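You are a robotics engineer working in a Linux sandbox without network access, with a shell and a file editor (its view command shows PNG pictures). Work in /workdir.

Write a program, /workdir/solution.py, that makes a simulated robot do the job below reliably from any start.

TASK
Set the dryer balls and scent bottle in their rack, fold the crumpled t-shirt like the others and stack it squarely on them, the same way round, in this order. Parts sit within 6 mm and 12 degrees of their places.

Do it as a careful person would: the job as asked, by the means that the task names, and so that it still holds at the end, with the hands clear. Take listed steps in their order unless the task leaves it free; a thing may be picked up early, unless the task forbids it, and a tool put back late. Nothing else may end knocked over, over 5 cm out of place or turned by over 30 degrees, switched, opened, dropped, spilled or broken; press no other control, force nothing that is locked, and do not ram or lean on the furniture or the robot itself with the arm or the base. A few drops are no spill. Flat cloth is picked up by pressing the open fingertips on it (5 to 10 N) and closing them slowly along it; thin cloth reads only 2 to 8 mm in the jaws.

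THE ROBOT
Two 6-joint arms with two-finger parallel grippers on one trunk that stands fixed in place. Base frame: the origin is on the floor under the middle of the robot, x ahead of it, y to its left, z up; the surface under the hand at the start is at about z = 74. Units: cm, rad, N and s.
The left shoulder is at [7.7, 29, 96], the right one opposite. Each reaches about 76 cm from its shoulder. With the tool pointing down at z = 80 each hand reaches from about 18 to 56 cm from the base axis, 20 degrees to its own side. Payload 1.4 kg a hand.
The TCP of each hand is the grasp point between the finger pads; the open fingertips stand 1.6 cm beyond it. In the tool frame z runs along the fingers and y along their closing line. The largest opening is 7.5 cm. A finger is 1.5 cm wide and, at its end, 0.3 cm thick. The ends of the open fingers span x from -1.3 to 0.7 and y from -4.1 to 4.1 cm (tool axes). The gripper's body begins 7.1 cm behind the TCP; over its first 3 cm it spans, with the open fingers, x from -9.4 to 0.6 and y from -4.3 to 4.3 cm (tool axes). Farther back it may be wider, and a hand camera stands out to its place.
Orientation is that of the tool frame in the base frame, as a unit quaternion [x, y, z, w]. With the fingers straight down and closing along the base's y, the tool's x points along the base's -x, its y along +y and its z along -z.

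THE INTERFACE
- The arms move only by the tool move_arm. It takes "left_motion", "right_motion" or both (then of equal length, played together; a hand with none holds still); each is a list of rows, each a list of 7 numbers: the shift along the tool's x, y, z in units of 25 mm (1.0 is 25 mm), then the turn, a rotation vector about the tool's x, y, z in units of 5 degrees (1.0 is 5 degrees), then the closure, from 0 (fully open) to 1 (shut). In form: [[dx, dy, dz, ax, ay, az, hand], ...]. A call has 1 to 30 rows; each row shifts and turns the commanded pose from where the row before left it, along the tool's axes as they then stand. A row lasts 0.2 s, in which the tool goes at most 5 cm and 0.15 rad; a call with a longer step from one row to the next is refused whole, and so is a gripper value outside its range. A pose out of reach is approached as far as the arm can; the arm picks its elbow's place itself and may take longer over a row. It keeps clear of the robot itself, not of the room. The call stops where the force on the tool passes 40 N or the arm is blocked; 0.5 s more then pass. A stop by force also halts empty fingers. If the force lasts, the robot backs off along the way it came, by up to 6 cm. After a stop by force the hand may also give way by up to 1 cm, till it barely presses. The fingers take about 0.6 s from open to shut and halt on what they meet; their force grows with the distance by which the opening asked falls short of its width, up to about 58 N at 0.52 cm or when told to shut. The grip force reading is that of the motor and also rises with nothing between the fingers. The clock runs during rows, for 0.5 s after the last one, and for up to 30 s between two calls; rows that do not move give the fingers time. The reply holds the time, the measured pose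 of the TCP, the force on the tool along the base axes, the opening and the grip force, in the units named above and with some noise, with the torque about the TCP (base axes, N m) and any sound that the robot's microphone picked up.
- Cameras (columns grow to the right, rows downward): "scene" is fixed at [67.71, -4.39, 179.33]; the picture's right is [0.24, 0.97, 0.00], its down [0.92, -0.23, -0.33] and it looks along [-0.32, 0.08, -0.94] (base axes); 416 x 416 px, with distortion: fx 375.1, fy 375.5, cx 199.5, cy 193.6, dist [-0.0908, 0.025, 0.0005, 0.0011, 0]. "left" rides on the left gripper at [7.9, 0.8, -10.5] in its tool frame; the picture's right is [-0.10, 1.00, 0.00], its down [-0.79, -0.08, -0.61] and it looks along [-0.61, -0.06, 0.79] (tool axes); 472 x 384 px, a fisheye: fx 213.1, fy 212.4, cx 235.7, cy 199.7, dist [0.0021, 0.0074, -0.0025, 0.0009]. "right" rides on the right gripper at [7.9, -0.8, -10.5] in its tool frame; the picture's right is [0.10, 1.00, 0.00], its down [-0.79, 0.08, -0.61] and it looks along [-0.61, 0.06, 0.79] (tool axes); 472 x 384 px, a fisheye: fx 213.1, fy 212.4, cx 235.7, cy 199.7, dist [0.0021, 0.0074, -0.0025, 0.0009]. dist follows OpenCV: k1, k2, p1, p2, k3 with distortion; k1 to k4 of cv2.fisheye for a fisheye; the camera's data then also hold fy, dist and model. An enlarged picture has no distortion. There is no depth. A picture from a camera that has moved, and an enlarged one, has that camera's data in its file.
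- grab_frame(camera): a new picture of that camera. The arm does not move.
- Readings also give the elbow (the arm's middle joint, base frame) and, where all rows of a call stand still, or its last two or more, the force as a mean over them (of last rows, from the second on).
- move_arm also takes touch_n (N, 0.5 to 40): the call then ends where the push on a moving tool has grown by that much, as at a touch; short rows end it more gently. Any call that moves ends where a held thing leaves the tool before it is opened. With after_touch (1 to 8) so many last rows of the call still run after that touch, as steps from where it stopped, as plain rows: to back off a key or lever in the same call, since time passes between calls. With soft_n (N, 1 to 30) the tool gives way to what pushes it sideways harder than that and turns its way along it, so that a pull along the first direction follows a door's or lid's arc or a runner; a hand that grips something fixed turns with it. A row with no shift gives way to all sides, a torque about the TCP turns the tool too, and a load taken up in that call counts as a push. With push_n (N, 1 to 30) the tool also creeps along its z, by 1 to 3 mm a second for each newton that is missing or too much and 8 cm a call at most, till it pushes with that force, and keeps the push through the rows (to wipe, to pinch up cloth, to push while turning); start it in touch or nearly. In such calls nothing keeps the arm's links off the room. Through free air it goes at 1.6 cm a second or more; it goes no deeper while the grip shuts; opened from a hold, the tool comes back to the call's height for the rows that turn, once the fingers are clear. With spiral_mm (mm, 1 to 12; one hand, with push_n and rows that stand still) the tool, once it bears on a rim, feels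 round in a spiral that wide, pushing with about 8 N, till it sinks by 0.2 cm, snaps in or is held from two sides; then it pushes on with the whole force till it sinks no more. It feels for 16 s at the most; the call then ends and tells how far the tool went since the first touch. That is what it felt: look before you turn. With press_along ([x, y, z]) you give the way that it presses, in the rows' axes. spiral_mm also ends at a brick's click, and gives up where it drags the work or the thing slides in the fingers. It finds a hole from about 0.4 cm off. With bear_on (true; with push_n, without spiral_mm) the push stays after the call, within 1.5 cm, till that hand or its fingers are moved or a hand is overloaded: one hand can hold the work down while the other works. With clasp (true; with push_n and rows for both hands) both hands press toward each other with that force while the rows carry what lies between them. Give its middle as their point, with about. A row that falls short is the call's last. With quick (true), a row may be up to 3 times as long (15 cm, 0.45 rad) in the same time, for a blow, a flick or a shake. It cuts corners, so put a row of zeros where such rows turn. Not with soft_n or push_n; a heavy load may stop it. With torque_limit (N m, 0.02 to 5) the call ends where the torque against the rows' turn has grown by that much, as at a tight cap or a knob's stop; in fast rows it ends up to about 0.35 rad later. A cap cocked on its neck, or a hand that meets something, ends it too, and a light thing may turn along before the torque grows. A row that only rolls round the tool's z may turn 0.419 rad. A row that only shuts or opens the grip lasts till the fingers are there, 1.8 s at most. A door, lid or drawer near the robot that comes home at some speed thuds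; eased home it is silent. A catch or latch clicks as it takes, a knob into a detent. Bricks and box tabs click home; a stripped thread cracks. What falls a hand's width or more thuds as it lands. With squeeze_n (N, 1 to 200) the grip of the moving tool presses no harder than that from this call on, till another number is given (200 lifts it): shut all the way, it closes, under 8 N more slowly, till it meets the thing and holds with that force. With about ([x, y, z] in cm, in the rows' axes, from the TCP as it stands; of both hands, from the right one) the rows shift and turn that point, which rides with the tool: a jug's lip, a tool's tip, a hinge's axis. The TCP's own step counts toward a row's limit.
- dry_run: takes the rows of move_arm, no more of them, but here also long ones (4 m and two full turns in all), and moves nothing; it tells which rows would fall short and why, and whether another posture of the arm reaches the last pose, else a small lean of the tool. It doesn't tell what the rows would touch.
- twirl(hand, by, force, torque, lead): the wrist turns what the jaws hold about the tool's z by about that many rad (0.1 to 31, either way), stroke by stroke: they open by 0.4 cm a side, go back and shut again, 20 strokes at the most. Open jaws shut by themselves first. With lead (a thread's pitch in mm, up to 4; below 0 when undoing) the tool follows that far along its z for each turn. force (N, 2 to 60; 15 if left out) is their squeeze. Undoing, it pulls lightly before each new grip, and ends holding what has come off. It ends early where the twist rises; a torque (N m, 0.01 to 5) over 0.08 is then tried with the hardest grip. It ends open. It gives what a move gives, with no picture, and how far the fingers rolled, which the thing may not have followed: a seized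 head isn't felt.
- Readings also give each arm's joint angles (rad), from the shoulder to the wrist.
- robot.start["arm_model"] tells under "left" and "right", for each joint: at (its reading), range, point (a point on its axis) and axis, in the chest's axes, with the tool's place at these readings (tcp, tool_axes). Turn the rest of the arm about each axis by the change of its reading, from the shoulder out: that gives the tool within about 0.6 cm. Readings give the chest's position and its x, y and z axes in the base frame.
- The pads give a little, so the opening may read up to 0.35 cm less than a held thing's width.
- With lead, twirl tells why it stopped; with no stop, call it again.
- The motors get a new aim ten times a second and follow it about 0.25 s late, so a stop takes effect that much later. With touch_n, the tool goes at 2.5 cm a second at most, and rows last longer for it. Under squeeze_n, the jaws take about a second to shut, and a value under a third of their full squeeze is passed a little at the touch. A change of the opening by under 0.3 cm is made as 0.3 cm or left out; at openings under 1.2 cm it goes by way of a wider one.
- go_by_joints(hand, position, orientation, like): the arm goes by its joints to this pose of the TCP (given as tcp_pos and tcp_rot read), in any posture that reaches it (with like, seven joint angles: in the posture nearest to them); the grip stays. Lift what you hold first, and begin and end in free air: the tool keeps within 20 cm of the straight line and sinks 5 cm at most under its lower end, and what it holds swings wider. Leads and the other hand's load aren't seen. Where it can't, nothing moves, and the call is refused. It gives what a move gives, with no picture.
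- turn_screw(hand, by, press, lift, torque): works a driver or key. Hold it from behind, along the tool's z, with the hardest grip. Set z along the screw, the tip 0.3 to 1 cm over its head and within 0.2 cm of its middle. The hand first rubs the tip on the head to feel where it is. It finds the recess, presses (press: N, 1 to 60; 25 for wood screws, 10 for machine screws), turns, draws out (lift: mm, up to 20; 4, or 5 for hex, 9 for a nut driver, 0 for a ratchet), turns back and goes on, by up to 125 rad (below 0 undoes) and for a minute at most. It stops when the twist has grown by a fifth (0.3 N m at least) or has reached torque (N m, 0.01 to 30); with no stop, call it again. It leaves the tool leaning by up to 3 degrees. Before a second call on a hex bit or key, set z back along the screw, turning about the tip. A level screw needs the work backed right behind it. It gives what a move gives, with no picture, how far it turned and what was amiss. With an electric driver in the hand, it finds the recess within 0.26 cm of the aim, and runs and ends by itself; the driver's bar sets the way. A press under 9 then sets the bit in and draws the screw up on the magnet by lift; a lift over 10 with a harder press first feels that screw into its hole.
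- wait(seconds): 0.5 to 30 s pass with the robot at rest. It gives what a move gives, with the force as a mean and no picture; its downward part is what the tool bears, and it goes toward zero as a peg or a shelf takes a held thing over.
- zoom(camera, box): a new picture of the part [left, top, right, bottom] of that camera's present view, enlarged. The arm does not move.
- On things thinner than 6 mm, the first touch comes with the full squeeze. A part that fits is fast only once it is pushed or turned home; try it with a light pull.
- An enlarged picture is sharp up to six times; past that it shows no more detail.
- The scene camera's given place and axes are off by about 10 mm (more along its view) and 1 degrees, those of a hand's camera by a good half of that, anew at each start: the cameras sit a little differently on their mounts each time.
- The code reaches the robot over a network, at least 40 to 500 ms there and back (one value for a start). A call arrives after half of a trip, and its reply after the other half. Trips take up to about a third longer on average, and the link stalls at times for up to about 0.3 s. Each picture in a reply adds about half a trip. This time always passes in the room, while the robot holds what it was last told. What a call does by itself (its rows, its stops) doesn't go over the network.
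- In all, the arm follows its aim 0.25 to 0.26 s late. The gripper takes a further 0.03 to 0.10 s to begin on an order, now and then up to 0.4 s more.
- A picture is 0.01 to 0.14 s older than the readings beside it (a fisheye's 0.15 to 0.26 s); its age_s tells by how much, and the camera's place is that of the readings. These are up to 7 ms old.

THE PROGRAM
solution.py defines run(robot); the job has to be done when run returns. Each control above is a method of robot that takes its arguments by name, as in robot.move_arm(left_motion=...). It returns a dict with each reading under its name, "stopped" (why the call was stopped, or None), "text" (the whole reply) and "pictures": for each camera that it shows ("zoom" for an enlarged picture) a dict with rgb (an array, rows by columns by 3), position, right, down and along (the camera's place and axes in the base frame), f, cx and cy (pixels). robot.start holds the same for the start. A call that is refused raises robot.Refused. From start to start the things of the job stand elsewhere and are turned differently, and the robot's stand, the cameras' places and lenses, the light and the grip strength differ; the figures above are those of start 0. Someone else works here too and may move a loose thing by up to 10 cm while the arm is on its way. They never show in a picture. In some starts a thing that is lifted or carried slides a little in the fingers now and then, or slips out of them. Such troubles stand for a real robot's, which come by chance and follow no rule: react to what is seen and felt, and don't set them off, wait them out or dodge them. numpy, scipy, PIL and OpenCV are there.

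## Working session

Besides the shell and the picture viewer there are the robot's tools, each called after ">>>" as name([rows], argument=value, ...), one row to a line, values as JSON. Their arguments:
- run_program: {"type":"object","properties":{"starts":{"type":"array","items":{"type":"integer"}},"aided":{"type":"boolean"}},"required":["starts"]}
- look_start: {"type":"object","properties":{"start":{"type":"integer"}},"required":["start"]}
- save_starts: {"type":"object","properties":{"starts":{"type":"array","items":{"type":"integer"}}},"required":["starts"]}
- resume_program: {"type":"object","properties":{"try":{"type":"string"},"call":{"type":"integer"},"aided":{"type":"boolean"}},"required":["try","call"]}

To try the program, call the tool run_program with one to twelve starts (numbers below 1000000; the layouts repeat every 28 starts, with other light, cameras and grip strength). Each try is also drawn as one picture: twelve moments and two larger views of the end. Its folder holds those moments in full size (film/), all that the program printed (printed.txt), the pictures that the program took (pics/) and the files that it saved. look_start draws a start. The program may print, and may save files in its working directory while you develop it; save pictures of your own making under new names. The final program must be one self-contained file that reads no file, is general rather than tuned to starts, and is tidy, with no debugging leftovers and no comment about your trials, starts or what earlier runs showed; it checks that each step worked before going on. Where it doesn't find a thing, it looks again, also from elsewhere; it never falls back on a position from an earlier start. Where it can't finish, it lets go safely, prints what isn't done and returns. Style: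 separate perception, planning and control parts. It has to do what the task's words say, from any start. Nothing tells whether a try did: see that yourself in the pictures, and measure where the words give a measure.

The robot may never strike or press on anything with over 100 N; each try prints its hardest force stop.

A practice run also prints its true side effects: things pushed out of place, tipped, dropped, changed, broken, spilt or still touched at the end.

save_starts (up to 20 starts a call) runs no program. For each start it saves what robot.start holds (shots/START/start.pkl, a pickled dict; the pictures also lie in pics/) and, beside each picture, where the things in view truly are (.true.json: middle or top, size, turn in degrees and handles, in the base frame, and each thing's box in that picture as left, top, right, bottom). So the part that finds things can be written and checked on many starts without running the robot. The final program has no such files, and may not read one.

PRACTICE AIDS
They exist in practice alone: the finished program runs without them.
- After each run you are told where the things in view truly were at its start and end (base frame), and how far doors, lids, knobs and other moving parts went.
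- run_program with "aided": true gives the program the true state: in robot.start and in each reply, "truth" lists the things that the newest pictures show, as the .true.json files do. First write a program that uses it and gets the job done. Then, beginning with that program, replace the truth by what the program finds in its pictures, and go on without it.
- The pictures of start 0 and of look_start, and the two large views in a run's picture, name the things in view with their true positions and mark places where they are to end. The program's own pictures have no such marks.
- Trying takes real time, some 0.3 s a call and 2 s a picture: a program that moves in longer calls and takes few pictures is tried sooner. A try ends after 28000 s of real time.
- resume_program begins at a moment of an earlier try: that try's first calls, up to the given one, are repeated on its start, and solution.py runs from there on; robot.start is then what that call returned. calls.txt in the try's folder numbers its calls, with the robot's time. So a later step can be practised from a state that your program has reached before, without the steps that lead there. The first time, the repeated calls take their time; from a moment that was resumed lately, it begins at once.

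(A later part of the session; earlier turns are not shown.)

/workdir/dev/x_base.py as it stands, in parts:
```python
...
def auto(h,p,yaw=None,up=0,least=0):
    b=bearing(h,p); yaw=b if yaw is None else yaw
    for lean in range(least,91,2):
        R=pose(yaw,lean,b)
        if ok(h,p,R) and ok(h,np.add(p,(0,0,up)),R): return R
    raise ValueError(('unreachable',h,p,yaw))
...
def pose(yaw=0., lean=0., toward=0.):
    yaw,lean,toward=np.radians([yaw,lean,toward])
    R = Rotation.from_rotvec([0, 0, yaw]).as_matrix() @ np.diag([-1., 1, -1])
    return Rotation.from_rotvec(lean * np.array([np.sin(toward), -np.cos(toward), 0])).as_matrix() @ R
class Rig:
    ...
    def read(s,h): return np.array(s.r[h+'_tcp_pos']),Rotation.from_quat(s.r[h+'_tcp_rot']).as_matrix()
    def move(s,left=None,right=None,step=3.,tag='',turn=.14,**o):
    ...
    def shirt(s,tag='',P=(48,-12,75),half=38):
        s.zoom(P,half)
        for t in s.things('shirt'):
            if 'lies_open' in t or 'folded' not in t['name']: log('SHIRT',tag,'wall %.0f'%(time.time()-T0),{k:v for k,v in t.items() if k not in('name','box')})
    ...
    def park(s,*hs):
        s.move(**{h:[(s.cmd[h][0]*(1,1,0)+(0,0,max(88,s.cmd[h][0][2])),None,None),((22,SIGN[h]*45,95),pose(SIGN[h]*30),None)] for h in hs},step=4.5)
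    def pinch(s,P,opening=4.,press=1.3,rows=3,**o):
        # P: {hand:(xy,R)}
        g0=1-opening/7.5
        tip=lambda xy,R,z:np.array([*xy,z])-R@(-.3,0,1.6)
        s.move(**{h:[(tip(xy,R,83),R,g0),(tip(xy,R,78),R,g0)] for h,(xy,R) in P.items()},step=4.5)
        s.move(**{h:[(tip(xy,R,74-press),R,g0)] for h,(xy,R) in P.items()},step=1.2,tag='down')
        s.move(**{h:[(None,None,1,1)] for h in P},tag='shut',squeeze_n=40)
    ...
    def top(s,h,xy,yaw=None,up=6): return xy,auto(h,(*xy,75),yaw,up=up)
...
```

```bash
cd /workdir; cat dev/cam.py dev/x_balls.py dev/show.py dev/last.sh dev/mk.sh; cat shots/14/pics/*scene*.true.json | head -c 5000
```

```text
import numpy as np, cv2, pickle, json
def project(p, P):
    P=np.asarray(P,float); d=P-np.asarray(p['position'])
    x=d@np.asarray(p['right']); y=d@np.asarray(p['down']); z=d@np.asarray(p['along'])
    m=p.get('model'); k=p.get('dist')
    if m=='fisheye':
        r=np.hypot(x,y); t=np.arctan2(r,z); t2=t*t
        td=t*(1+t2*(k[0]+t2*(k[1]+t2*(k[2]+t2*k[3])))); s=td/np.maximum(r,1e-9)
        a,b=x*s,y*s
    else:
        z=np.maximum(z,1e-3)
        a,b=x/z,y/z
        if k is not None:
            r2=a*a+b*b; g=1+r2*(k[0]+r2*(k[1]+r2*k[4]))
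            a,b=a*g+2*k[2]*a*b+k[3]*(r2+2*a*a), b*g+k[2]*(r2+2*b*b)+2*k[3]*a*b
    return np.stack([p['f']*a+p['cx'], p.get('fy',p['f'])*b+p['cy']],-1)
def top(p, z=74., xr=(15,95), yr=(-85,65), s=4):
    # image: up = +x, left = +y
    xs=xr[1]-(np.arange(int((xr[1]-xr[0])*s))+.5)/s
    ys=yr[1]-(np.arange(int((yr[1]-yr[0])*s))+.5)/s
    X,Y=np.meshgrid(xs,ys,indexing='ij')
    uv=project(p,np.stack([X,Y,np.full_like(X,z)],-1)).astype(np.float32)
    return cv2.remap(p['rgb'],uv[...,0],uv[...,1],cv2.INTER_CUBIC)
def load(i): return pickle.load(open(f'/workdir/shots/{i}/start.pkl','rb'))
def truth(i):
    out={}
    for c in ('scene','left','right'):
        for t in json.load(open(f'/workdir/shots/{i}/pics/000_{c}.true.json'))['things']:
            out[(t['name'],tuple(t['centre']))]=t
    return list(out.values())
def loadpic(path):
    p=json.load(open(path.replace('.png','.json'))); p['rgb']=cv2.imread(path)[...,::-1].copy(); return p
def grid(ims,n):
    h=max(i.shape[0] for i in ims); w=max(i.shape[1] for i in ims)
    ims=[np.pad(i,((0,h-i.shape[0]),(0,w-i.shape[1]),(0,0))) for i in ims]
    while len(ims)%n: ims.append(np.zeros_like(ims[0]))
    return np.vstack([np.hstack(ims[k:k+n]) for k in range(0,len(ims),n)])
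def save(name,im): cv2.imwrite('/workdir/view/'+name+'.png',np.ascontiguousarray(im[...,::-1]))
def aided_balls(g):
    robot=g.robot
    g.park('left','right'); T=robot.grab_frame(camera='scene')['truth']
    rack=[t for t in T if 'rack' in t['name']][0]; a=np.radians(rack['yaw'])
    ex,ey=np.array([np.cos(a),np.sin(a)]),np.array([-np.sin(a),np.cos(a)])
    c=np.array(rack['centre'][:2])
    holes=[c+ex*u+ey*v for v in (-8.8,-2.1,4.6) for u in (-3.4,3.4)]
    balls=[np.array(t['centre']) for t in T if 'dryer' in t['name']]
    bottle=[np.array(t['centre']) for t in T if 'bottle' in t['name']][0]
    def carry(h,p,q,name,yaw=None,rel=.2,zg=77.3,dz=0):
        p=np.array([*p[:2],zg]); R=auto(h,p,up=10); q=np.array([*q[:2],zg+dz])
        g.move(**{h:[(p+(0,0,10),R,0),(p+(0,0,4),R,0)]},step=4.5); g.settle(h,p+(0,0,4))
        g.move(**{h:[(g.cmd[h][0]-(0,0,4),R,0)]})
        g.move(**{h:[(None,None,1)]},squeeze_n=15)
        R2=auto(h,q,yaw,up=10)
        g.move(**{h:[(p+(0,0,10),R,1),(q+(0,0,10),R2,1),(q+(0,0,3),R2,1)]},step=4.)
        r=robot.grab_frame(camera=h); P=g.read(h)[0]
        t=min((t for t in r['truth'] if name in t['name']),key=lambda t:np.linalg.norm(t['centre']-P)); log('held',t,t['centre']-P)
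        d=np.array([*(q[:2]-t['centre'][:2]),0])
        g.move(**{h:[(g.cmd[h][0]+d,None,1),(g.cmd[h][0]+d-(0,0,4),None,1)]},step=1)
        g.move(**{h:[(None,None,rel,3),(g.cmd[h][0]+(0,0,10),None,rel)]})
    dist=lambda p:np.hypot(p[0]-6,p[1]-30)
    balls.sort(key=dist); holes.sort(key=lambda p:-dist(p)); spot=balls[0].copy()
    for b,hole in zip(balls,holes):
        if dist(b)>59 and b[1]<0:
            g.park('left'); carry('right',b,(42,3),'dryer'); g.park('right'); b=np.array([42,3,76.6])
        be=bearing('left',hole); yaw=be+((rack['yaw']+45-be+45)%90-45)
        carry('left',b,hole,'dryer',yaw,dz=.8)
    b=bottle
    if dist(b)>50:
        g.park('left'); carry('right',b,(36,5),'bottle',zg=78,rel=.3); g.park('right'); b=np.array([36,5,76.6])
    carry('left',b,c+ey*10.2,'bottle',rack['yaw']+90+180*round((bearing('left',c)-rack['yaw']-90)/180),zg=78,dz=.3,rel=.5)
    g.park('left'); robot.grab_frame(camera='scene')
import sys,glob,os
from cam import *
run=sorted(glob.glob('/workdir/runs/*'))[-1] if len(sys.argv)<2 or sys.argv[1]=='-' else glob.glob('/workdir/runs/'+sys.argv[1]+'*')[0]
fs=sorted(glob.glob(run+'/pics/*.png'),key=lambda f:int(os.path.basename(f).split('_')[0]))
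if len(sys.argv)>2:
    a,b=map(int,sys.argv[2].split(':')); fs=[f for f in fs if a<=int(os.path.basename(f).split('_')[0])<=b]
ims=[]
for f in fs:
    p=loadpic(f); n=os.path.basename(f)[:-4]
    if '000' in n[:3]: continue
    if p['position'][2]>150:
        uv=np.array([[208,208]]); d=np.array(p['along'])+np.array(p['right'])*(208-p['cx'])/p['f']+np.array(p['down'])*(208-p['cy'])/p['f']
        t=(74.3-p['position'][2])/d[2]; c=np.array(p['position'])+t*d; h=208*t/p['f']*.95
        im=top(p,74.3,(c[0]-h,c[0]+h),(c[1]-h,c[1]+h),200/h)[:400,:400].copy(); s=200/h
        st=10 if h>20 else 5
        for x in range(-100,100,st):
            v=int((c[0]+h-x)*s); u=int((c[1]+h-x)*s)
            cv2.line(im,(0,v),(5,v),(255,255,255)); cv2.putText(im,str(x),(6,v+4),0,.33,(255,255,255))
            cv2.line(im,(u,394),(u,400),(255,255,255)); cv2.putText(im,str(x),(u-9,391),0,.33,(255,255,255))
    else: im=cv2.resize(p['rgb'],None,fx=400/472,fy=400/472,interpolation=cv2.INTER_AREA)
    im=(255*(im/255.)**.8).astype(np.uint8)
    cv2.putText(im,n,(30,16),0,.5,(255,255,0),1); ims.append(im)
save('a',grid(ims,min(len(ims),4))); print(run,len(ims))
#!/bin/bash
cd /workdir; date; R=$(ls -d runs/* | tail -1); cut -c1-${W:-330} $R/log.txt | sed 's/\] \[[^]]*\] F /] F /; s/.corners.: .*.top_z/top_z/' ; tail -1 $R/calls.txt; cd dev; python3 show.py - $1
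#!/bin/bash
cd /workdir/dev; cat "$@" > ../solution.py; python3 -m py_compile ../solution.py; date
{"time_s": 0.0, "things": [{"name": "wooden ball rack", "centre": [55.9, 34.9, 74.9], "size": [13.2, 24.4, 1.8], "yaw": 93.0, "tilt": 0, "foot_top_z": [74.0, 75.8], "box": [266, 93, 360, 193]}, {"name": "wool dryer ball", "centre": [47.6, 3.8, 76.6], "size": [5.2, 5.0, 5.2], "yaw": -4.0, "tilt": 0, "foot_top_z": [74.0, 79.2], "box": [187, 172, 208, 193]}, {"name": "wool dryer ball", "centre": [67.3, 3.4, 76.6], "size": [5.2, 5.0, 5.2], "yaw": -174.0, "tilt": 0, "foot_top_z": [74.0, 79.2], "box": [229, 236, 250, 258]}, {"name": "wool dryer ball", "centre": [53.1, 21.6, 76.6], "size": [5.2, 5.0, 5.2], "yaw": 3.0, "tilt": 0, "foot_top_z": [74.0, 79.2], "box": [255, 150, 277, 172]}, {"name": "wool dryer ball", "centre": [41.5, 19.9, 76.6], "size": [5.2, 5.0, 5.2], "yaw": 33.0, "tilt": 0, "foot_top_z": [74.0, 79.2], "box": [226, 117, 246, 139]}, {"name": "wool dryer ball", "centre": [43.2, -5.8, 76.6], "size": [5.2, 5.0, 5.2], "yaw": 35.0, "tilt": 0, "foot_top_z": [74.0, 79.2], "box": [146, 178, 167, 199]}, {"name": "wool dryer ball", "centre": [35.1, -21.6, 76.6], "size": [5.2, 5.0, 5.2], "yaw": -111.0, "tilt": 0, "foot_top_z": [74.0, 79.2], "box": [78, 186, 99, 207]}, {"name": "scent bottle", "centre": [42.5, -15.3, 77.2], "size": [2.4, 2.4, 6.4], "yaw": 22.0, "tilt": 0, "foot_top_z": [74.0, 80.4], "box": [118, 203, 131, 213]}, {"name": "teal t-shirt", "centre": [57.2, -14.0, 76.2], "corners": [[57.5, -23.6, 75.7], [67.8, -10.9, 75.0], [51.6, -2.4, 74.5], [46.1, -15.8, 75.5]], "top_z": 80.5, "own_corners": [[52.1, -16.4, 74.3], [57.6, -13.4, 74.2], [60.4, -20.2, 74.1], [52.8, -2.5, 74.1]], "lies_open": 0.22, "neck": [61.7, -10.5, 74.2], "box": [118, 209, 198, 291]}]}
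```

View /workdir/start0/pics/000_scene.png

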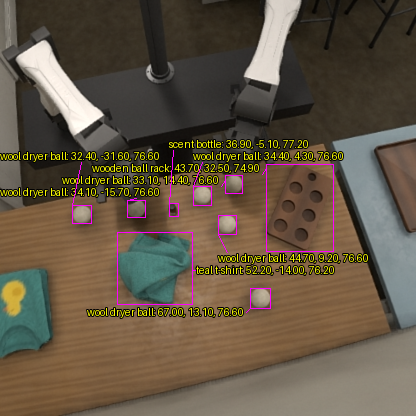

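```bash
cd /workdir; ls runs/013_start14 runs/013_start14/pics runs/013_start14/film; cd dev; python3 show.py 013; cat ../runs/013_start14/log.txt | cut -c1-330
```

```text
runs/013_start14:
calls.txt
film
film.png
log.txt
pics
printed.txt
solution.py

runs/013_start14/film:
00_161s.png
01_161s.png
02_162s.png
03_162s.png
04_170s.png
05_170s.png
06_180s.png
07_180s.png
08_191s.png
09_191s.png
10_191s.png
11_191s.png

runs/013_start14/pics:
103_scene.json
103_scene.png
108_left.json
108_left.png
109_right.json
109_right.png
113_zoom.json
113_zoom.png
114_left.json
114_left.png
118_zoom.json
118_zoom.png
119_left.json
119_left.png
126_zoom.json
126_zoom.png
/workdir/runs/013_start14 8
 t 165.7 left at [51.8  -4.31 80.97] err [ 0.28 -0.49  1.63] [-1.37 -0.43  0.47] F [4.7, -3.1, 0.5] open 3.11 0.0 
 t 165.7 right at [ 47.48 -16.91  80.85] err [ 0.28 -0.21  1.25] [ 0.69 -0.92 -0.11] F [3.8, 0.4, 1.0] open 3.11 0.1 
down t 168.0 left at [52.09 -4.58 76.67] err [ 0.57 -0.76  2.63] [-1.98 -1.43  0.2 ] F [-2.4, 2.4, 5.3] open 3.11 0.0 
down t 168.0 right at [ 47.42 -16.59  75.9 ] err [0.22 0.11 1.6 ] [ 0.92 -0.57  0.11] F [-4.6, -2.5, 4.5] open 2.8 0.2 
shut t 170.4 left at [52.3  -4.79 76.63] err [ 0.78 -0.97  2.59] [-2.58 -1.7  -0.  ] F [-5.1, 2.8, 3.7] open 0.23 37.1 
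shut t 170.4 right at [ 47.47 -16.3   75.91] err [0.27 0.4  1.61] [ 1.6  -0.69  0.11] F [-1.4, -0.1, 4.2] open 0.31 37.6 
 t 174.5 left at [ 54.98  12.73 116.69] err [-0.02 -0.27 -0.31] [-0.1   1.23 -0.13] F [-7.9, 2.3, -6.8] open 0.23 36.7 
 t 174.5 right at [ 54.79 -13.18 115.91] err [-0.21 -0.18 -1.09] [-0.62  2.47 -0.27] F [-0.2, -0.1, -1.0] open 0.3 36.8 
 t 175.7 left at [ 55.07  13.53 116.66] err [ 0.07 -0.47 -0.34] [-0.45  1.21 -0.15] F [5.9, -2.3, 5.0] open 0.23 36.7 
 t 175.7 right at [ 54.73 -14.17 116.34] err [-0.27 -0.17 -0.66] [-0.01  1.79 -0.23] F [2.6, 2.3, 1.3] open 0.3 36.9 
gap 28 27.7
 t 176.8 left at [ 55.28  14.66 116.79] err [ 0.28 -0.34 -0.21] [-0.32  0.86 -0.41] F [6.5, -2.4, 4.2] open 0.23 36.4 
 t 176.8 right at [ 54.75 -15.18 116.34] err [-0.25 -0.18 -0.66] [ 0.    1.85 -0.24] F [5.6, 1.8, 3.5] open 0.3 37.3 
gap 30 29.84
SHIRT hang wall 41 {'centre': [58.0, -3.6, 100.1], 'corners': [[52.8, -17.6, 103.8], [62.9, -18.3, 98.9], [57.7, 14.5, 112.7], [55.1, 15.3, 113.3]], 'top_z': 117.0, 'own_corners': [[52.2, -16.4, 103.4], [52.8, -16.6, 103.2], [60.7, -11.2, 77.4], [56.3, 14.3, 114.3]], 'lies_open': 0.19, 'neck': [56.9, 10.5, 89.9]}
 t 178.6 left at [ 54.83  15.79 117.61] err [-0.17 -0.21  0.61] [-1.15 -0.87 -0.17] F [-4.4, 0.3, -4.6] open 0.23 37.1 
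 t 178.6 right at [ 54.52 -16.03 117.67] err [-0.48 -0.03  0.67] [ 0.75 -0.33  0.18] F [2.2, 1.3, 2.5] open 0.3 36.8 
gap 32 31.82
 t 180.2 left at [ 55.05  16.97 116.8 ] err [ 0.05 -0.03 -0.2 ] [-0.64  0.72 -0.14] F [-2.2, 0.1, -2.1] open 0.23 37.2 
 t 180.2 right at [ 54.78 -16.97 116.59] err [-0.22  0.03 -0.41] [0.32 1.2  0.3 ] F [-1.5, 0.6, -2.6] open 0.3 37.2 
gap 34 33.94
SHIRT hang wall 50 {'centre': [57.6, -3.5, 100.8], 'corners': [[52.0, -19.8, 104.6], [61.8, -19.7, 98.8], [57.2, 16.8, 114.0], [54.5, 17.1, 113.1]], 'top_z': 117.3, 'own_corners': [[55.0, -16.0, 102.5], [51.9, -18.7, 104.0], [59.7, -11.0, 77.8], [56.0, 16.6, 114.4]], 'lies_open': 0.17, 'neck': [56.8, 11.2, 90.2]}
 t 181.9 left at [ 55.11  17.67 116.92] err [ 0.11 -0.33 -0.08] [-0.67  0.7  -0.4 ] F [5.5, -1.8, 5.3] open 0.23 36.8 
 t 181.9 right at [ 54.75 -17.99 116.3 ] err [-0.25  0.01 -0.7 ] [0.52 1.6  0.18] F [5.7, 2.5, 4.8] open 0.3 36.7 
gap 36 35.66
 t 183.4 left at [ 65.81  16.65 113.48] err [-0.19 -0.35  1.48] [-1.12 -1.25 -0.37] F [8.5, -1.2, 5.5] open 0.23 37.1 
 t 183.4 right at [ 65.64 -17.13 112.5 ] err [-0.36 -0.13  0.5 ] [0.63 0.39 0.29] F [7.5, 2.2, 3.2] open 0.3 36.8 
 t 187.0 left at [32.73 16.65 77.11] err [ 0.73 -0.35  0.11] [-1.15 -0.46 -0.34] F [4.9, -0.6, -1.4] open 0.23 36.8 
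 t 187.0 right at [ 32.08 -17.01  77.19] err [ 0.08 -0.01  0.19] [0.92 0.23 0.34] F [5.3, 0.8, -3.0] open 0.3 36.9 
 t 188.1 left at [32.25 16.85 76.96] err [ 0.25 -0.15 -0.04] [-0.8   0.11 -0.46] F [1.2, 0.2, -1.5] open 3.04 0.0 
 t 188.1 right at [ 31.99 -17.02  77.16] err [-0.01 -0.02  0.16] [0.8  0.46 0.23] F [1.6, 0.3, -0.6] open 3.0 0.1 
 t 190.8 left at [22.12 44.51 94.71] err [ 0.12 -0.49 -0.29] [-0.44 -0.12 -0.2 ] F [-3.5, -2.0, -2.9] open 3.04 0.0 
 t 190.8 right at [ 21.62 -45.17  95.08] err [-0.38 -0.17  0.08] [ 0.22 -0.06  0.45] F [-2.5, 2.6, -1.3] open 3.0 0.1 
SHIRT free wall 75 {'centre': [47.2, -2.9, 74.6], 'corners': [[30.3, -17.6, 75.1], [69.0, -10.4, 75.2], [62.4, 11.5, 74.2], [30.7, 18.0, 74.7]], 'top_z': 77.0, 'own_corners': [[39.8, -16.9, 74.1], [43.4, -18.8, 74.2], [68.3, -8.9, 74.1], [32.0, 18.3, 75.1]], 'lies_open': 0.8, 'neck': [57.3, 13.5, 74.2]}
```

View /workdir/view/a.png

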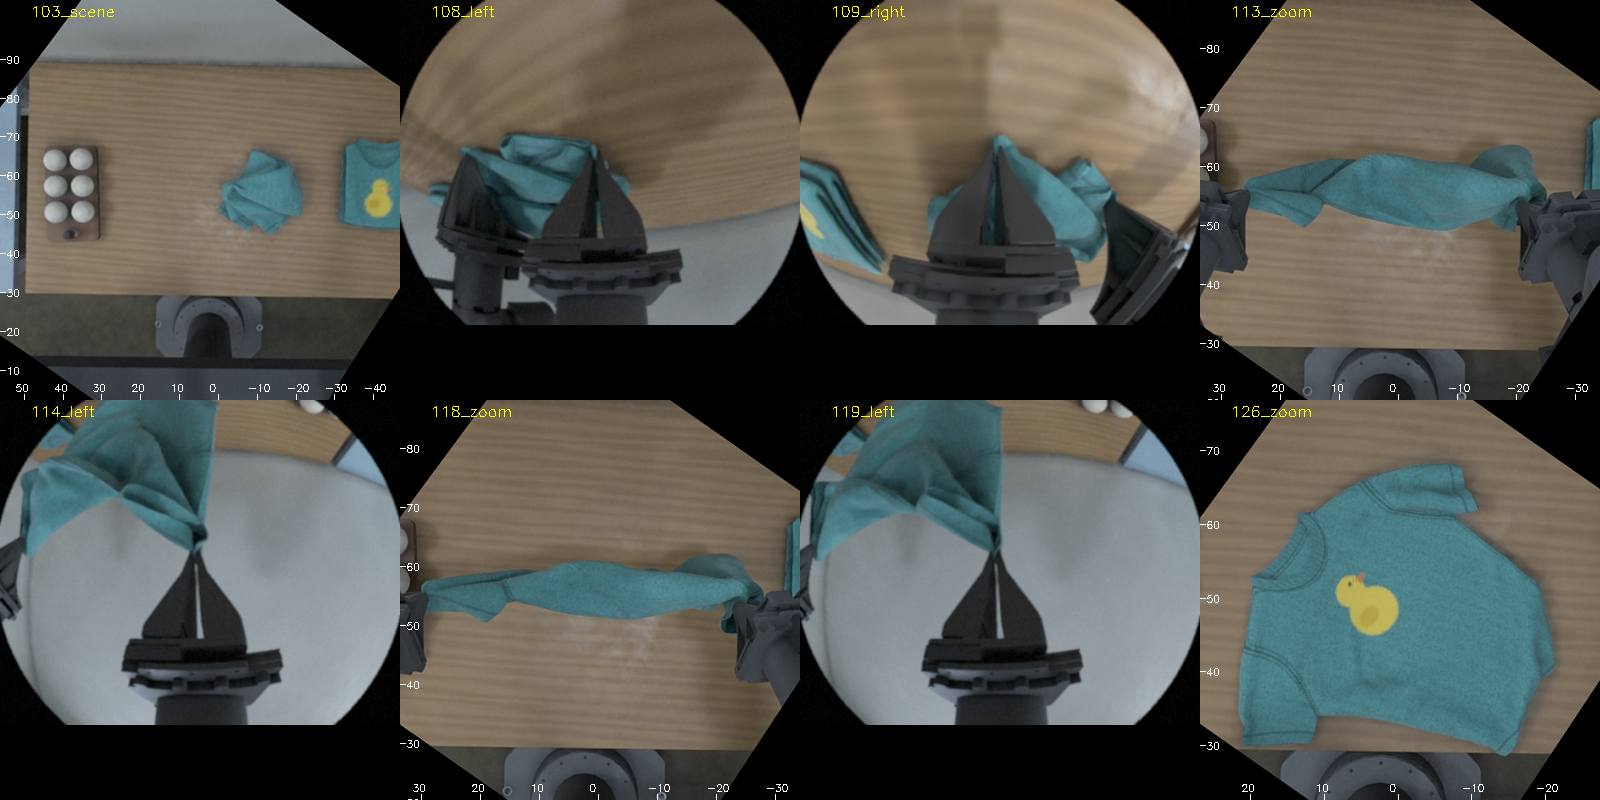

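```bash
cd /workdir/dev; python3 show.py 010; tail -5 ../runs/010_start14/log.txt | cut -c1-400; tail -8 ../runs/010_start14/calls.txt; tail -3 ../runs/013_start14/calls.txt; head -30 ../runs/013_start14/calls.txt
```

```text
/workdir/runs/010_start14 7
 t 245.9 left at [33.43 13.71 77.68] err [ 0.43 -0.29  0.68] [-0.73 -0.51  0.05] F [-0.1, 0.2, 0.5] open 3.04 0.1 
 t 245.9 right at [ 33.13 -13.78  77.82] err [0.13 0.22 0.82] [ 0.87 -0.59 -0.16] F [-0.5, 0.0, 2.4] open 3.02 0.0 
 t 248.9 left at [21.88 44.86 95.11] err [-0.12 -0.14  0.11] [0.33 0.09 0.02] F [-3.4, -2.7, -2.5] open 3.04 0.0 
 t 248.9 right at [ 21.78 -45.2   95.27] err [-0.22 -0.2   0.27] [-0.36 -0.02  0.09] F [-2.7, 2.7, -1.6] open 3.02 0.1 
SHIRT free wall 68 {'centre': [50.4, 0.1, 74.6], 'corners': [[31.3, -15.2, 76.0], [63.4, -19.5, 74.8], [63.5, 19.2, 75.2], [32.4, 16.1, 75.2]], 'top_z': 77.0, 'own_corners': [[34.9, 14.2, 76.1], [34.2, -14.2, 76.5], [62.8, -16.3, 76.2], [63.7, 14.8, 76.6]], 'lies_open': 0.79, 'neck': [64.2, 0.4, 74.2]}
122 235.2 s grab_frame
123 239.2 s move_arm
124 239.4 s grab_frame
125 239.7 s zoom
126 244.5 s move_arm
127 245.9 s move_arm
128 248.9 s move_arm
129 249.1 s zoom
98 188.1 s move_arm
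99 190.8 s move_arm
100 191.0 s zoom
1 2.6 s move_arm
2 2.8 s grab_frame
3 5.7 s move_arm
4 6.6 s move_arm
5 7.7 s move_arm
6 10.2 s move_arm
7 13.8 s move_arm
8 14.0 s grab_frame
9 15.9 s move_arm
10 18.7 s move_arm
11 21.4 s move_arm
12 22.3 s move_arm
13 23.5 s move_arm
14 26.4 s move_arm
15 29.2 s move_arm
16 29.4 s grab_frame
17 31.2 s move_arm
18 33.7 s move_arm
19 36.5 s move_arm
20 37.4 s move_arm
21 38.6 s move_arm
22 41.1 s move_arm
23 45.0 s move_arm
24 45.2 s grab_frame
25 47.0 s move_arm
26 49.3 s move_arm
27 52.8 s move_arm
28 53.8 s move_arm
29 54.9 s move_arm
30 57.6 s move_arm
```

View /workdir/view/a.png

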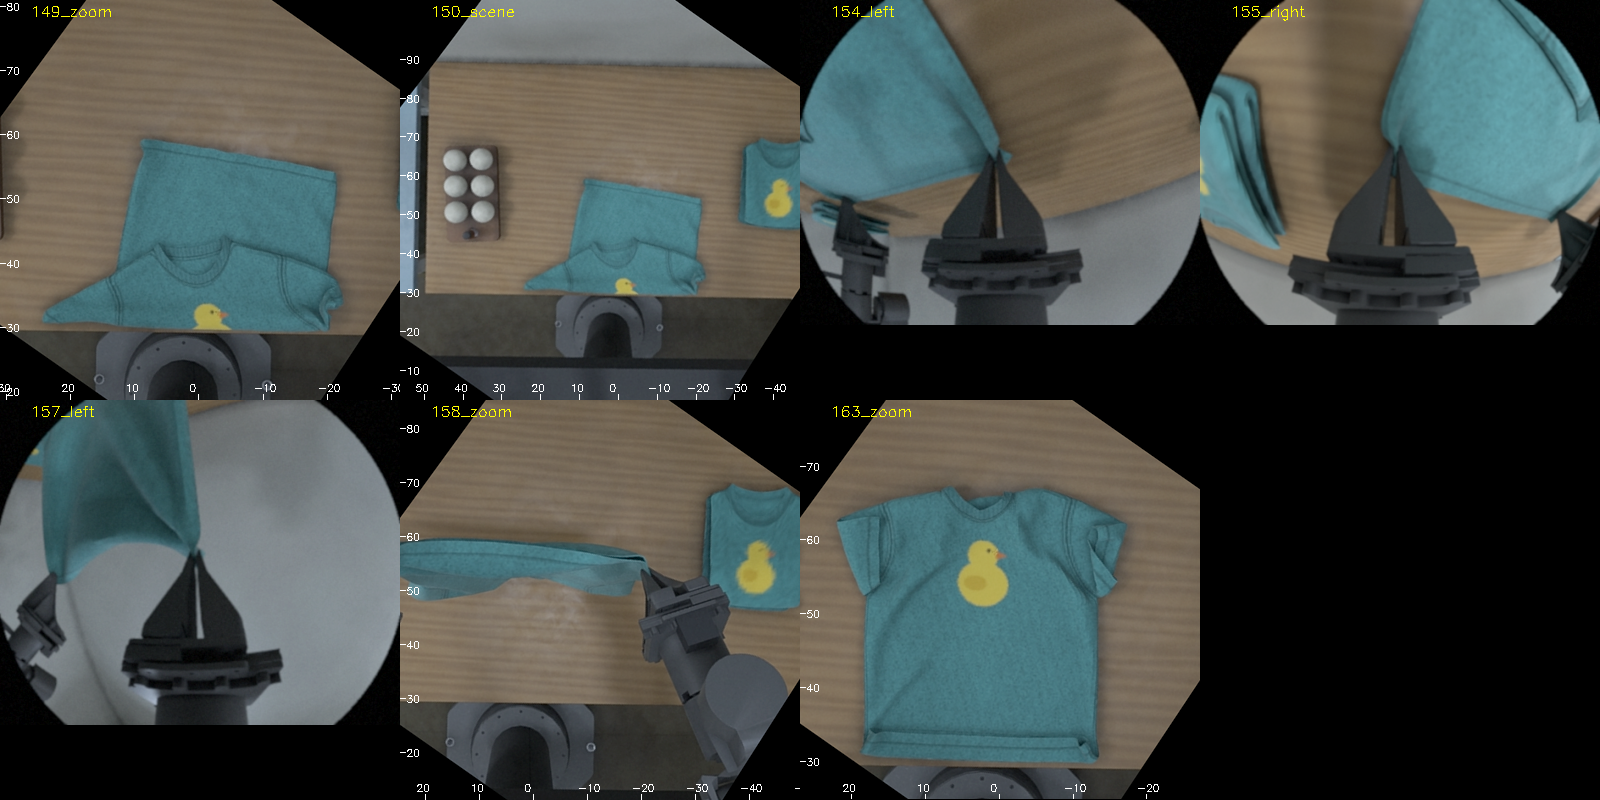

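```bash
cd /workdir/dev; cat > x1.py <<'EOF'
def side(g,A,B,w=3.,lift=5.):
    # A,B: {hand:xy}
    g.pinch({h:g.top(h,A[h],0,up=4) for h in A},opening=w)
    W={}
    for h in A:
        a,b=np.array(A[h]),np.array(B[h]); L=np.linalg.norm(b-a); W[h]=[]
        for t in (.25,.5,.75,1):
            p=np.array([*(a+(b-a)*(1-np.cos(np.pi*t))/2),76.3+min(lift,L*.42)*np.sin(np.pi*t)+t*.4])
            W[h].append((p,auto(h,p,0),1))
    g.move(**W,step=2.,tag='fold')
    g.move(**{h:[(None,None,.7,1)] for h in A})
    g.move(**{h:[(g.cmd[h][0]+(0,0,7),auto(h,g.cmd[h][0]+(0,0,7),0),None)] for h in A})
def run(robot):
    g=Rig(robot)
    side(g,{'left':(33,-13.8),'right':(59.5,-16.3)},{'left':(33,-4.6),'right':(59.5,-2.1)})
    g.park('left','right'); g.shirt('f1',(50,0,75),24)
    side(g,{'right':(33,13.8),'left':(59.5,16.3)},{'right':(33,4.6),'left':(59.5,2.1)})
    g.park('left','right'); g.shirt('f2',(50,0,75),24)
EOF
./mk.sh x_base.py x1.py
```

```text
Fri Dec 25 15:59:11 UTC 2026
```

>>> resume_program(try="runs/010_start14", call=129, aided=true)

```text
start 14: the program ran to its end; ended at 279 s after 17 calls; force stops 0; side effects: none; picture: runs/015_start14/film.png
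truly, at the start (base frame, cm): wooden ball rack middle [55.9, 34.9, 74.9], turned 93.0 degrees; wool dryer ball middle [47.6, 3.8, 76.6], turned -4.0 degrees; wool dryer ball middle [67.3, 3.4, 76.6], turned -174.0 degrees; wool dryer ball middle [53.1, 21.6, 76.6], turned 3.0 degrees; wool dryer ball middle [41.5, 19.9, 76.6], turned 33.0 degrees; wool dryer ball middle [43.2, -5.8, 76.6], turned 35.0 degrees; wool dryer ball middle [35.1, -21.6, 76.6], turned -111.0 degrees; scent bottle middle [42.5, -15.3, 77.2], turned 22.0 degrees; teal t-shirt middle [57.2, -14.0, 76.2], its own corners (two of the hem, then the upper outer ends) [[52.1, -16.4, 74.3], [57.6, -13.4, 74.2], [60.4, -20.2, 74.1], [52.8, -2.5, 74.1]], the middle of its top edge [61.7, -10.5, 74.2], 22% lying open
truly, at the end (base frame, cm): wooden ball rack middle [55.9, 34.9, 74.9], turned 93.0 degrees; wool dryer ball middle [57.7, 38.3, 77.5], turned 80.0 degrees; wool dryer ball middle [51.5, 31.4, 77.5], turned -178.0 degrees; wool dryer ball middle [64.5, 32.0, 77.6], turned -44.0 degrees; wool dryer ball middle [64.1, 38.6, 77.5], turned 93.0 degrees; wool dryer ball middle [57.9, 31.6, 77.5], turned 28.0 degrees; wool dryer ball middle [51.2, 38.1, 77.5], turned 0.0 degrees; scent bottle middle [45.8, 34.3, 77.7], turned 94.0 degrees; teal t-shirt middle [50.5, 1.8, 74.8], its own corners (two of the hem, then the upper outer ends) [[34.4, 12.7, 75.8], [34.0, -2.8, 75.1], [64.2, -2.3, 76.9], [63.1, 14.7, 76.5]], the middle of its top edge [64.1, 0.4, 74.2], 62% lying open; folded teal t-shirt middle [59.8, -42.9, 75.0], turned -96.0 degrees; folded teal t-shirt middle [59.9, -42.9, 77.1], turned -93.0 degrees
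```

```bash
cd /workdir/dev; ./last.sh
```

```text
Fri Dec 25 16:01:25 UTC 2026
 t 253.1 left at [31.69 -7.97 86.16] err [-0.95  5.74  6.57] F [4.1, -5.5, 0.1] open 3.04 0.0 ['the arm was blocked (arm near the other arm); the commanded pose is now the measured one
 t 253.1 right at [ 55.11 -19.01  85.8 ] err [-3.62 -2.59  6.37] F [8.5, 1.6, 0.3] open 3.02 0.1 ['the arm was blocked (arm near the other arm); the commanded pose is now the measured one
down t 256.3 left at [ 33.26 -13.48  76.72] err [0.62 0.23 2.43] F [-0.2, 2.8, 4.9] open 3.04 0.1 
down t 256.3 right at [ 59.34 -16.78  76.3 ] err [ 0.61 -0.36  2.17] F [4.4, 0.6, 2.0] open 3.02 0.2 
shut t 258.8 left at [ 33.3  -13.64  76.68] err [0.66 0.07 2.39] F [-5.0, 6.4, 4.3] open 0.1 55.2 
shut t 258.8 right at [ 59.53 -16.34  76.36] err [0.8  0.08 2.23] F [5.6, 1.8, 3.4] open 0.32 37.7 
fold t 262.1 left at [33.18 -4.8  77.1 ] err [ 0.18 -0.2   0.4 ] F [4.4, -5.3, -0.7] open 0.08 54.5 
fold t 262.1 right at [59.9  -2.72 78.21] err [ 0.4  -0.62  1.51] F [-9.4, -5.2, 1.0] open 0.31 37.4 
 t 267.9 left at [33.1  -4.58 77.01] err [0.1  0.02 0.31] F [1.7, -2.8, 0.4] open 2.28 0.1 
 t 267.9 right at [60.   -2.56 78.13] err [ 0.5  -0.46  1.43] F [-2.3, -1.3, 0.5] open 2.21 0.1 
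 t 269.2 left at [32.96 -4.14 83.62] err [-0.04  0.46 -0.08] F [-3.4, 2.7, -2.2] open 2.28 0.0 
 t 269.2 right at [59.6  -2.69 83.08] err [ 0.1  -0.59 -0.62] F [-7.3, -4.1, -2.4] open 2.21 0.1 
 t 270.1 left at [33.01 -4.21 85.32] err [ 11.01 -49.21  -9.68] F [-1.5, 0.8, -1.9] open 2.28 0.1 ['row 1 (row 1: the arm would meet the other arm; short by 2.3 cm and 0.0 rad)']
 t 270.1 right at [60.31 -2.29 90.91] err [38.31 42.71 -4.09] F [-4.8, -2.8, 2.4] open 2.21 0.1 ['row 1 (row 1: the arm would meet the other arm; short by 2.3 cm and 0.0 rad)']
SHIRT f1 wall 103 {'centre': [50.5, 1.8, 74.8], top_z': 78.4, 'own_corners': [[34.4, 12.7, 75.8], [34.0, -2.8, 75.1], [64.2, -2.3, 76.9], [63.1, 14.7, 76.5]], 'lies_open': 0.62, 'neck': [64.1, 0.4, 74.2]}
 t 271.5 left at [35.91 -1.82 85.55] err [-22.82 -18.24   6.12] F [2.7, -2.7, 0.3] open 2.28 0.1 ['row 1 (row 1: the arm would meet the other arm; short by 0.4 cm and 0.0 rad)']
 t 271.5 right at [56.4  -1.01 87.15] err [ 23.76 -14.72   7.56] F [7.0, 3.1, 1.0] open 2.21 0.2 ['row 1 (row 1: the arm would meet the other arm; short by 0.4 cm and 0.0 rad)']
down t 272.9 left at [36.44 -1.   84.91] err [-22.29 -17.42  10.78] F [2.7, -3.1, -0.6] open 2.98 0.0 ['row 1 (row 1: the arm would meet the other arm; short by 0.7 cm and 0.017 rad)']
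down t 272.9 right at [56.29 -0.56 87.54] err [ 23.65 -14.27  13.25] F [8.3, 4.3, 1.3] open 3.01 0.0 ['row 1 (row 1: the arm would meet the other arm; short by 0.7 cm and 0.017 rad)']
shut t 274.6 left at [36.64 -0.89 84.85] err [ 0.2   0.11 -0.06] F [0.1, -1.7, -1.2] open 0.0 8.0 
shut t 274.6 right at [56.13 -0.57 87.47] err [-0.16 -0.01 -0.07] F [-1.2, -1.6, -0.9] open 0.0 0.1 
fold t 275.5 left at [37.59 -0.18 84.87] err [-21.91  -2.28   8.17] F [4.4, -4.8, -0.7] open 0.0 8.5 ['row 1 (row 1: the arm would meet the other arm; short by 1.8 cm and 0.035 rad)']
fold t 275.5 right at [56.14 -0.56 87.48] err [23.14 -5.16 10.78] F [2.6, 1.0, 1.4] open 0.0 0.1 ['row 1 (row 1: the arm would meet the other arm; short by 1.8 cm and 0.035 rad)']
 t 276.7 left at [37.69 -0.16 84.83] err [ 0.1   0.02 -0.04] F [-0.9, -0.3, -1.4] open 2.2 0.1 
 t 276.7 right at [56.14 -0.55 87.5 ] err [0.   0.01 0.02] F [2.0, 0.4, 1.1] open 2.2 0.1 
 t 277.6 left at [37.74 -0.2  84.86] err [ 0.15 -0.02 -7.01] F [-0.8, -1.0, -0.6] open 2.2 0.1 ['row 1 (row 1: the arm would meet the other arm; short by 2.4 cm and 0.017 rad)']
 t 277.6 right at [56.2  -0.57 89.04] err [ 0.06 -0.01 -5.44] F [4.5, 3.1, -0.1] open 2.2 0.1 ['row 1 (row 1: the arm would meet the other arm; short by 2.4 cm and 0.017 rad)']
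 t 278.5 left at [37.82 -0.24 85.02] err [ 15.82 -45.24  -9.98] F [-0.7, 0.7, -1.4] open 2.2 0.0 ['row 1 (row 1: the arm would meet the other arm; short by 2.7 cm and 0.0 rad)']
 t 278.5 right at [56.2  -0.56 89.04] err [34.2  44.44 -5.96] F [4.9, 3.6, -0.6] open 2.2 0.0 ['row 1 (row 1: the arm would meet the other arm; short by 2.7 cm and 0.0 rad)']
SHIRT f2 wall 108 {'centre': [50.5, 1.8, 74.8], top_z': 78.4, 'own_corners': [[34.4, 12.7, 75.8], [34.0, -2.8, 75.1], [64.2, -2.3, 76.9], [63.1, 14.7, 76.5]], 'lies_open': 0.62, 'neck': [64.1, 0.4, 74.2]}
146 278.7 s zoom
/workdir/runs/015_start14 4
```

View /workdir/view/a.png

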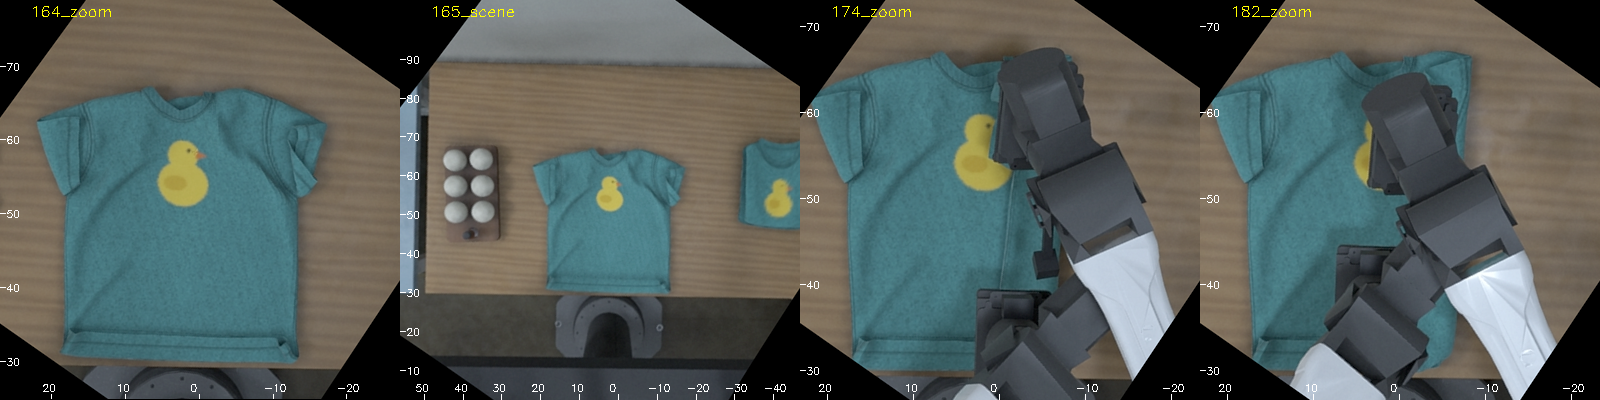

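```bash
cd /workdir/dev; sed -n 128,140p ../runs/015_start14/calls.txt; cat > x1.py <<'EOF'
def side(g,A,B,w=3.,lift=5.,yaw=0,zend=.4):
    g.pinch({h:g.top(h,A[h],yaw,up=4) for h in A},opening=w)
    W={}
    for h in A:
        a,b=np.array(A[h]),np.array(B[h]); L=np.linalg.norm(b-a); W[h]=[]
        for t in (.25,.5,.75,1):
            p=np.array([*(a+(b-a)*(1-np.cos(np.pi*t))/2),76.3+min(lift,L*.42)*np.sin(np.pi*t)+t*zend])
            W[h].append((p,auto(h,p,yaw),1))
    g.move(**W,step=2.,tag='fold')
    g.move(**{h:[(None,None,.7,1)] for h in A})
    g.move(**{h:[(g.cmd[h][0]+(0,0,7),auto(h,g.cmd[h][0]+(0,0,7),yaw),None)] for h in A})
def run(robot):
    g=Rig(robot)
    g.move(left=[((30,10,86),pose(0),None)]); g.park('left'); g.park('right'); g.shirt('f1',(50,0,75),24)
    side(g,{'left':(59.5,16.3)},{'left':(59.5,2.1)})
    g.park('left'); g.shirt('f2',(50,0,75),24)
    side(g,{'left':(33,13.8)},{'left':(33,4.6)})
    g.park('left'); g.shirt('f3',(50,0,75),24)
EOF
./mk.sh x_base.py x1.py
```

```text
128 248.9 s move_arm
129 249.1 s zoom
130 249.4 s grab_frame
131 253.1 s move_arm
132 256.3 s move_arm
133 258.8 s move_arm
134 262.1 s move_arm
135 267.9 s move_arm
136 269.2 s move_arm
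137 270.1 s move_arm
138 270.4 s zoom
139 271.5 s move_arm
140 272.9 s move_arm
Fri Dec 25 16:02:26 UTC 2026
```

>>> resume_program(try="runs/015_start14", call=136, aided=true)

```text
start 14: the program ran to its end; ended at 307 s after 21 calls; force stops 0; side effects: none; picture: runs/016_start14/film.png
truly, at the start (base frame, cm): wooden ball rack middle [55.9, 34.9, 74.9], turned 93.0 degrees; wool dryer ball middle [47.6, 3.8, 76.6], turned -4.0 degrees; wool dryer ball middle [67.3, 3.4, 76.6], turned -174.0 degrees; wool dryer ball middle [53.1, 21.6, 76.6], turned 3.0 degrees; wool dryer ball middle [41.5, 19.9, 76.6], turned 33.0 degrees; wool dryer ball middle [43.2, -5.8, 76.6], turned 35.0 degrees; wool dryer ball middle [35.1, -21.6, 76.6], turned -111.0 degrees; scent bottle middle [42.5, -15.3, 77.2], turned 22.0 degrees; teal t-shirt middle [57.2, -14.0, 76.2], its own corners (two of the hem, then the upper outer ends) [[52.1, -16.4, 74.3], [57.6, -13.4, 74.2], [60.4, -20.2, 74.1], [52.8, -2.5, 74.1]], the middle of its top edge [61.7, -10.5, 74.2], 22% lying open
truly, at the end (base frame, cm): wooden ball rack middle [55.9, 34.9, 74.9], turned 93.0 degrees; wool dryer ball middle [57.7, 38.3, 77.5], turned 80.0 degrees; wool dryer ball middle [51.5, 31.4, 77.5], turned -178.0 degrees; wool dryer ball middle [64.5, 32.0, 77.6], turned -44.0 degrees; wool dryer ball middle [64.1, 38.6, 77.5], turned 93.0 degrees; wool dryer ball middle [57.9, 31.6, 77.5], turned 28.0 degrees; wool dryer ball middle [51.2, 38.1, 77.5], turned 0.0 degrees; scent bottle middle [45.8, 34.3, 77.7], turned 94.0 degrees; teal t-shirt middle [50.8, 0.3, 75.0], its own corners (two of the hem, then the upper outer ends) [[37.0, 13.0, 75.7], [34.1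, -2.5, 75.1], [64.2, -2.3, 76.9], [63.7, 0.6, 76.3]], the middle of its top edge [64.1, 0.3, 74.2], 50% lying open; folded teal t-shirt middle [59.9, -42.9, 77.1], turned -93.0 degrees; folded teal t-shirt middle [59.8, -42.9, 75.0], turned -96.0 degrees
```

```bash
cd /workdir/dev; ./last.sh
```

```text
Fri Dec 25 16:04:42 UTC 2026
 t 271.3 left at [30.3   9.6  86.14] err [ 0.3  -0.4   0.14] F [3.6, -3.2, -0.2] open 2.28 0.0 
 t 274.0 left at [22.11 44.9  94.36] err [ 0.11 -0.1  -0.64] F [-1.7, -1.8, -2.1] open 2.28 0.1 
 t 277.8 right at [ 22.17 -44.62  95.16] err [0.17 0.38 0.16] F [0.1, 0.3, -2.8] open 2.21 0.0 
SHIRT f1 wall 54 {'centre': [50.5, 1.8, 74.8], top_z': 78.4, 'own_corners': [[34.4, 12.7, 75.8], [34.0, -2.8, 75.1], [64.2, -2.3, 76.9], [63.1, 14.7, 76.5]], 'lies_open': 0.62, 'neck': [64.1, 0.4, 74.2]}
 t 281.4 left at [59.19 16.08 80.97] err [ 0.46 -0.34  1.54] F [6.7, -1.7, 0.5] open 2.88 0.1 
down t 283.2 left at [59.5  15.96 76.45] err [ 0.77 -0.46  2.32] F [1.6, 0.1, 5.0] open 2.89 0.2 
shut t 285.4 left at [59.69 15.93 76.47] err [ 0.96 -0.49  2.34] F [-6.8, 1.1, 4.0] open 0.35 36.5 
fold t 288.8 left at [60.25  1.87 78.28] err [ 0.75 -0.23  1.58] F [-9.9, 5.6, 0.7] open 0.34 36.6 
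 t 289.9 left at [60.27  1.84 78.3 ] err [ 0.77 -0.26  1.6 ] F [-3.1, 0.8, 0.0] open 2.24 0.0 
 t 291.2 left at [59.76  2.31 83.77] err [0.26 0.21 0.07] F [-8.5, 3.5, -1.8] open 2.24 0.0 
 t 292.3 left at [59.58  2.27 87.75] err [ 37.58 -42.73  -7.25] F [-2.6, 1.8, 0.9] open 2.24 0.0 ['row 1 (row 1: the arm is stretched; short by 1.0 cm and 0.0 rad)']
SHIRT f2 wall 86 {'centre': [50.8, 0.3, 75.0], top_z': 78.4, 'own_corners': [[36.9, 11.8, 76.5], [34.1, -2.6, 75.1], [64.2, -2.3, 76.9], [63.7, 0.6, 76.3]], 'lies_open': 0.5, 'neck': [64.1, 0.3, 74.2]}
 t 295.2 left at [33.55 13.33 80.08] err [ 0.85 -0.47  0.48] F [0.9, 1.7, 2.4] open 2.84 0.1 
down t 296.9 left at [33.18 13.22 75.78] err [ 0.48 -0.58  1.48] F [-0.6, 4.2, 8.6] open 2.83 0.0 
shut t 298.6 left at [33.22 12.52 75.73] err [ 0.52 -1.28  1.43] F [-0.6, 0.2, 8.4] open 0.02 0.4 
fold t 301.2 left at [32.78  4.45 76.83] err [-0.22 -0.15  0.13] F [-3.5, 4.0, 2.1] open 0.02 0.1 
 t 302.3 left at [32.88  4.39 76.8 ] err [-0.12 -0.21  0.1 ] F [-2.3, 2.9, 1.0] open 2.22 0.2 
 t 303.7 left at [32.63  4.71 82.82] err [-0.37  0.11 -0.88] F [-0.1, 0.2, -2.0] open 2.22 0.0 
 t 306.7 left at [21.95 44.5  94.35] err [-0.05 -0.5  -0.65] F [1.2, -1.5, 0.0] open 2.22 0.1 
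SHIRT f3 wall 108 {'centre': [50.8, 0.3, 75.0], top_z': 78.4, 'own_corners': [[37.0, 13.0, 75.7], [34.1, -2.5, 75.1], [64.2, -2.3, 76.9], [63.7, 0.6, 76.3]], 'lies_open': 0.5, 'neck': [64.1, 0.3, 74.2]}
157 306.9 s zoom
/workdir/runs/016_start14 4
```

View /workdir/view/a.png

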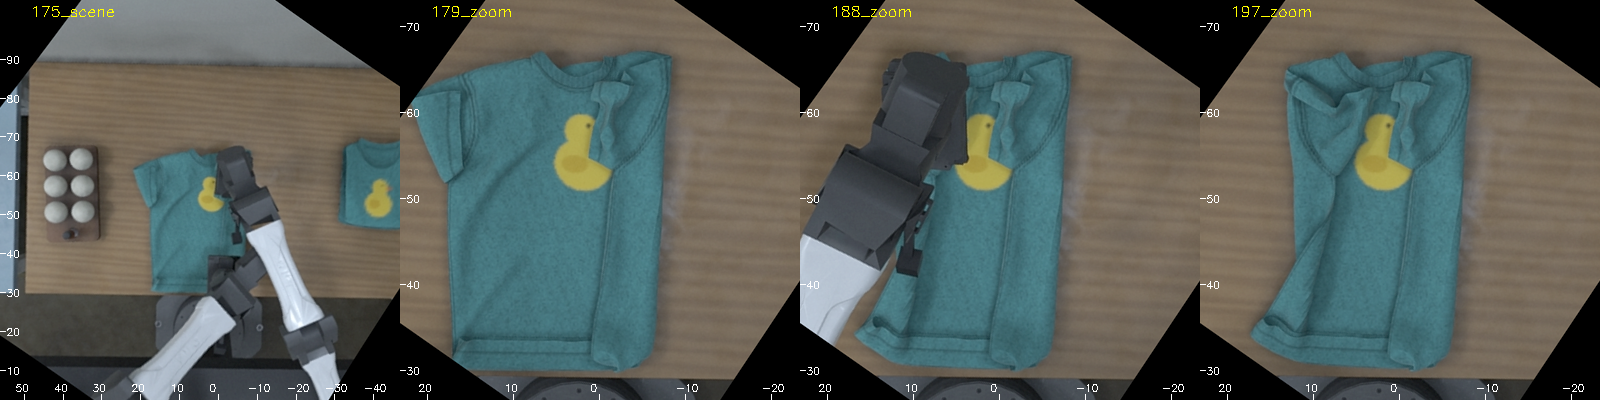

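```bash
cd /workdir/dev; python3 - <<'EOF'
s=open('x1.py').read()
s=s[:s.index('def run')]
open('x_side.py','w').write(s)
EOF
cat > x1.py <<'EOF'
def run(robot):
    g=Rig(robot)
    side(g,{'left':(36.3,12.6)},{'left':(33,4.3)})
    g.move(left=[((33,20,90),pose(0),None)])
    side(g,{'left':(33,6),'right':(33.3,-5.5)},{'left':(63,6),'right':(63,-5.5)},lift=11,zend=1.5)
    g.move(left=[((45,20,90),pose(0,10),None)],right=[((45,-20,90),pose(0,10),None)])
    g.park('left','right'); g.shirt('f3',(55,0,75),20)
EOF
./mk.sh x_base.py x_side.py x1.py
```

```text
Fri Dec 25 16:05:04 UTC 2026
```

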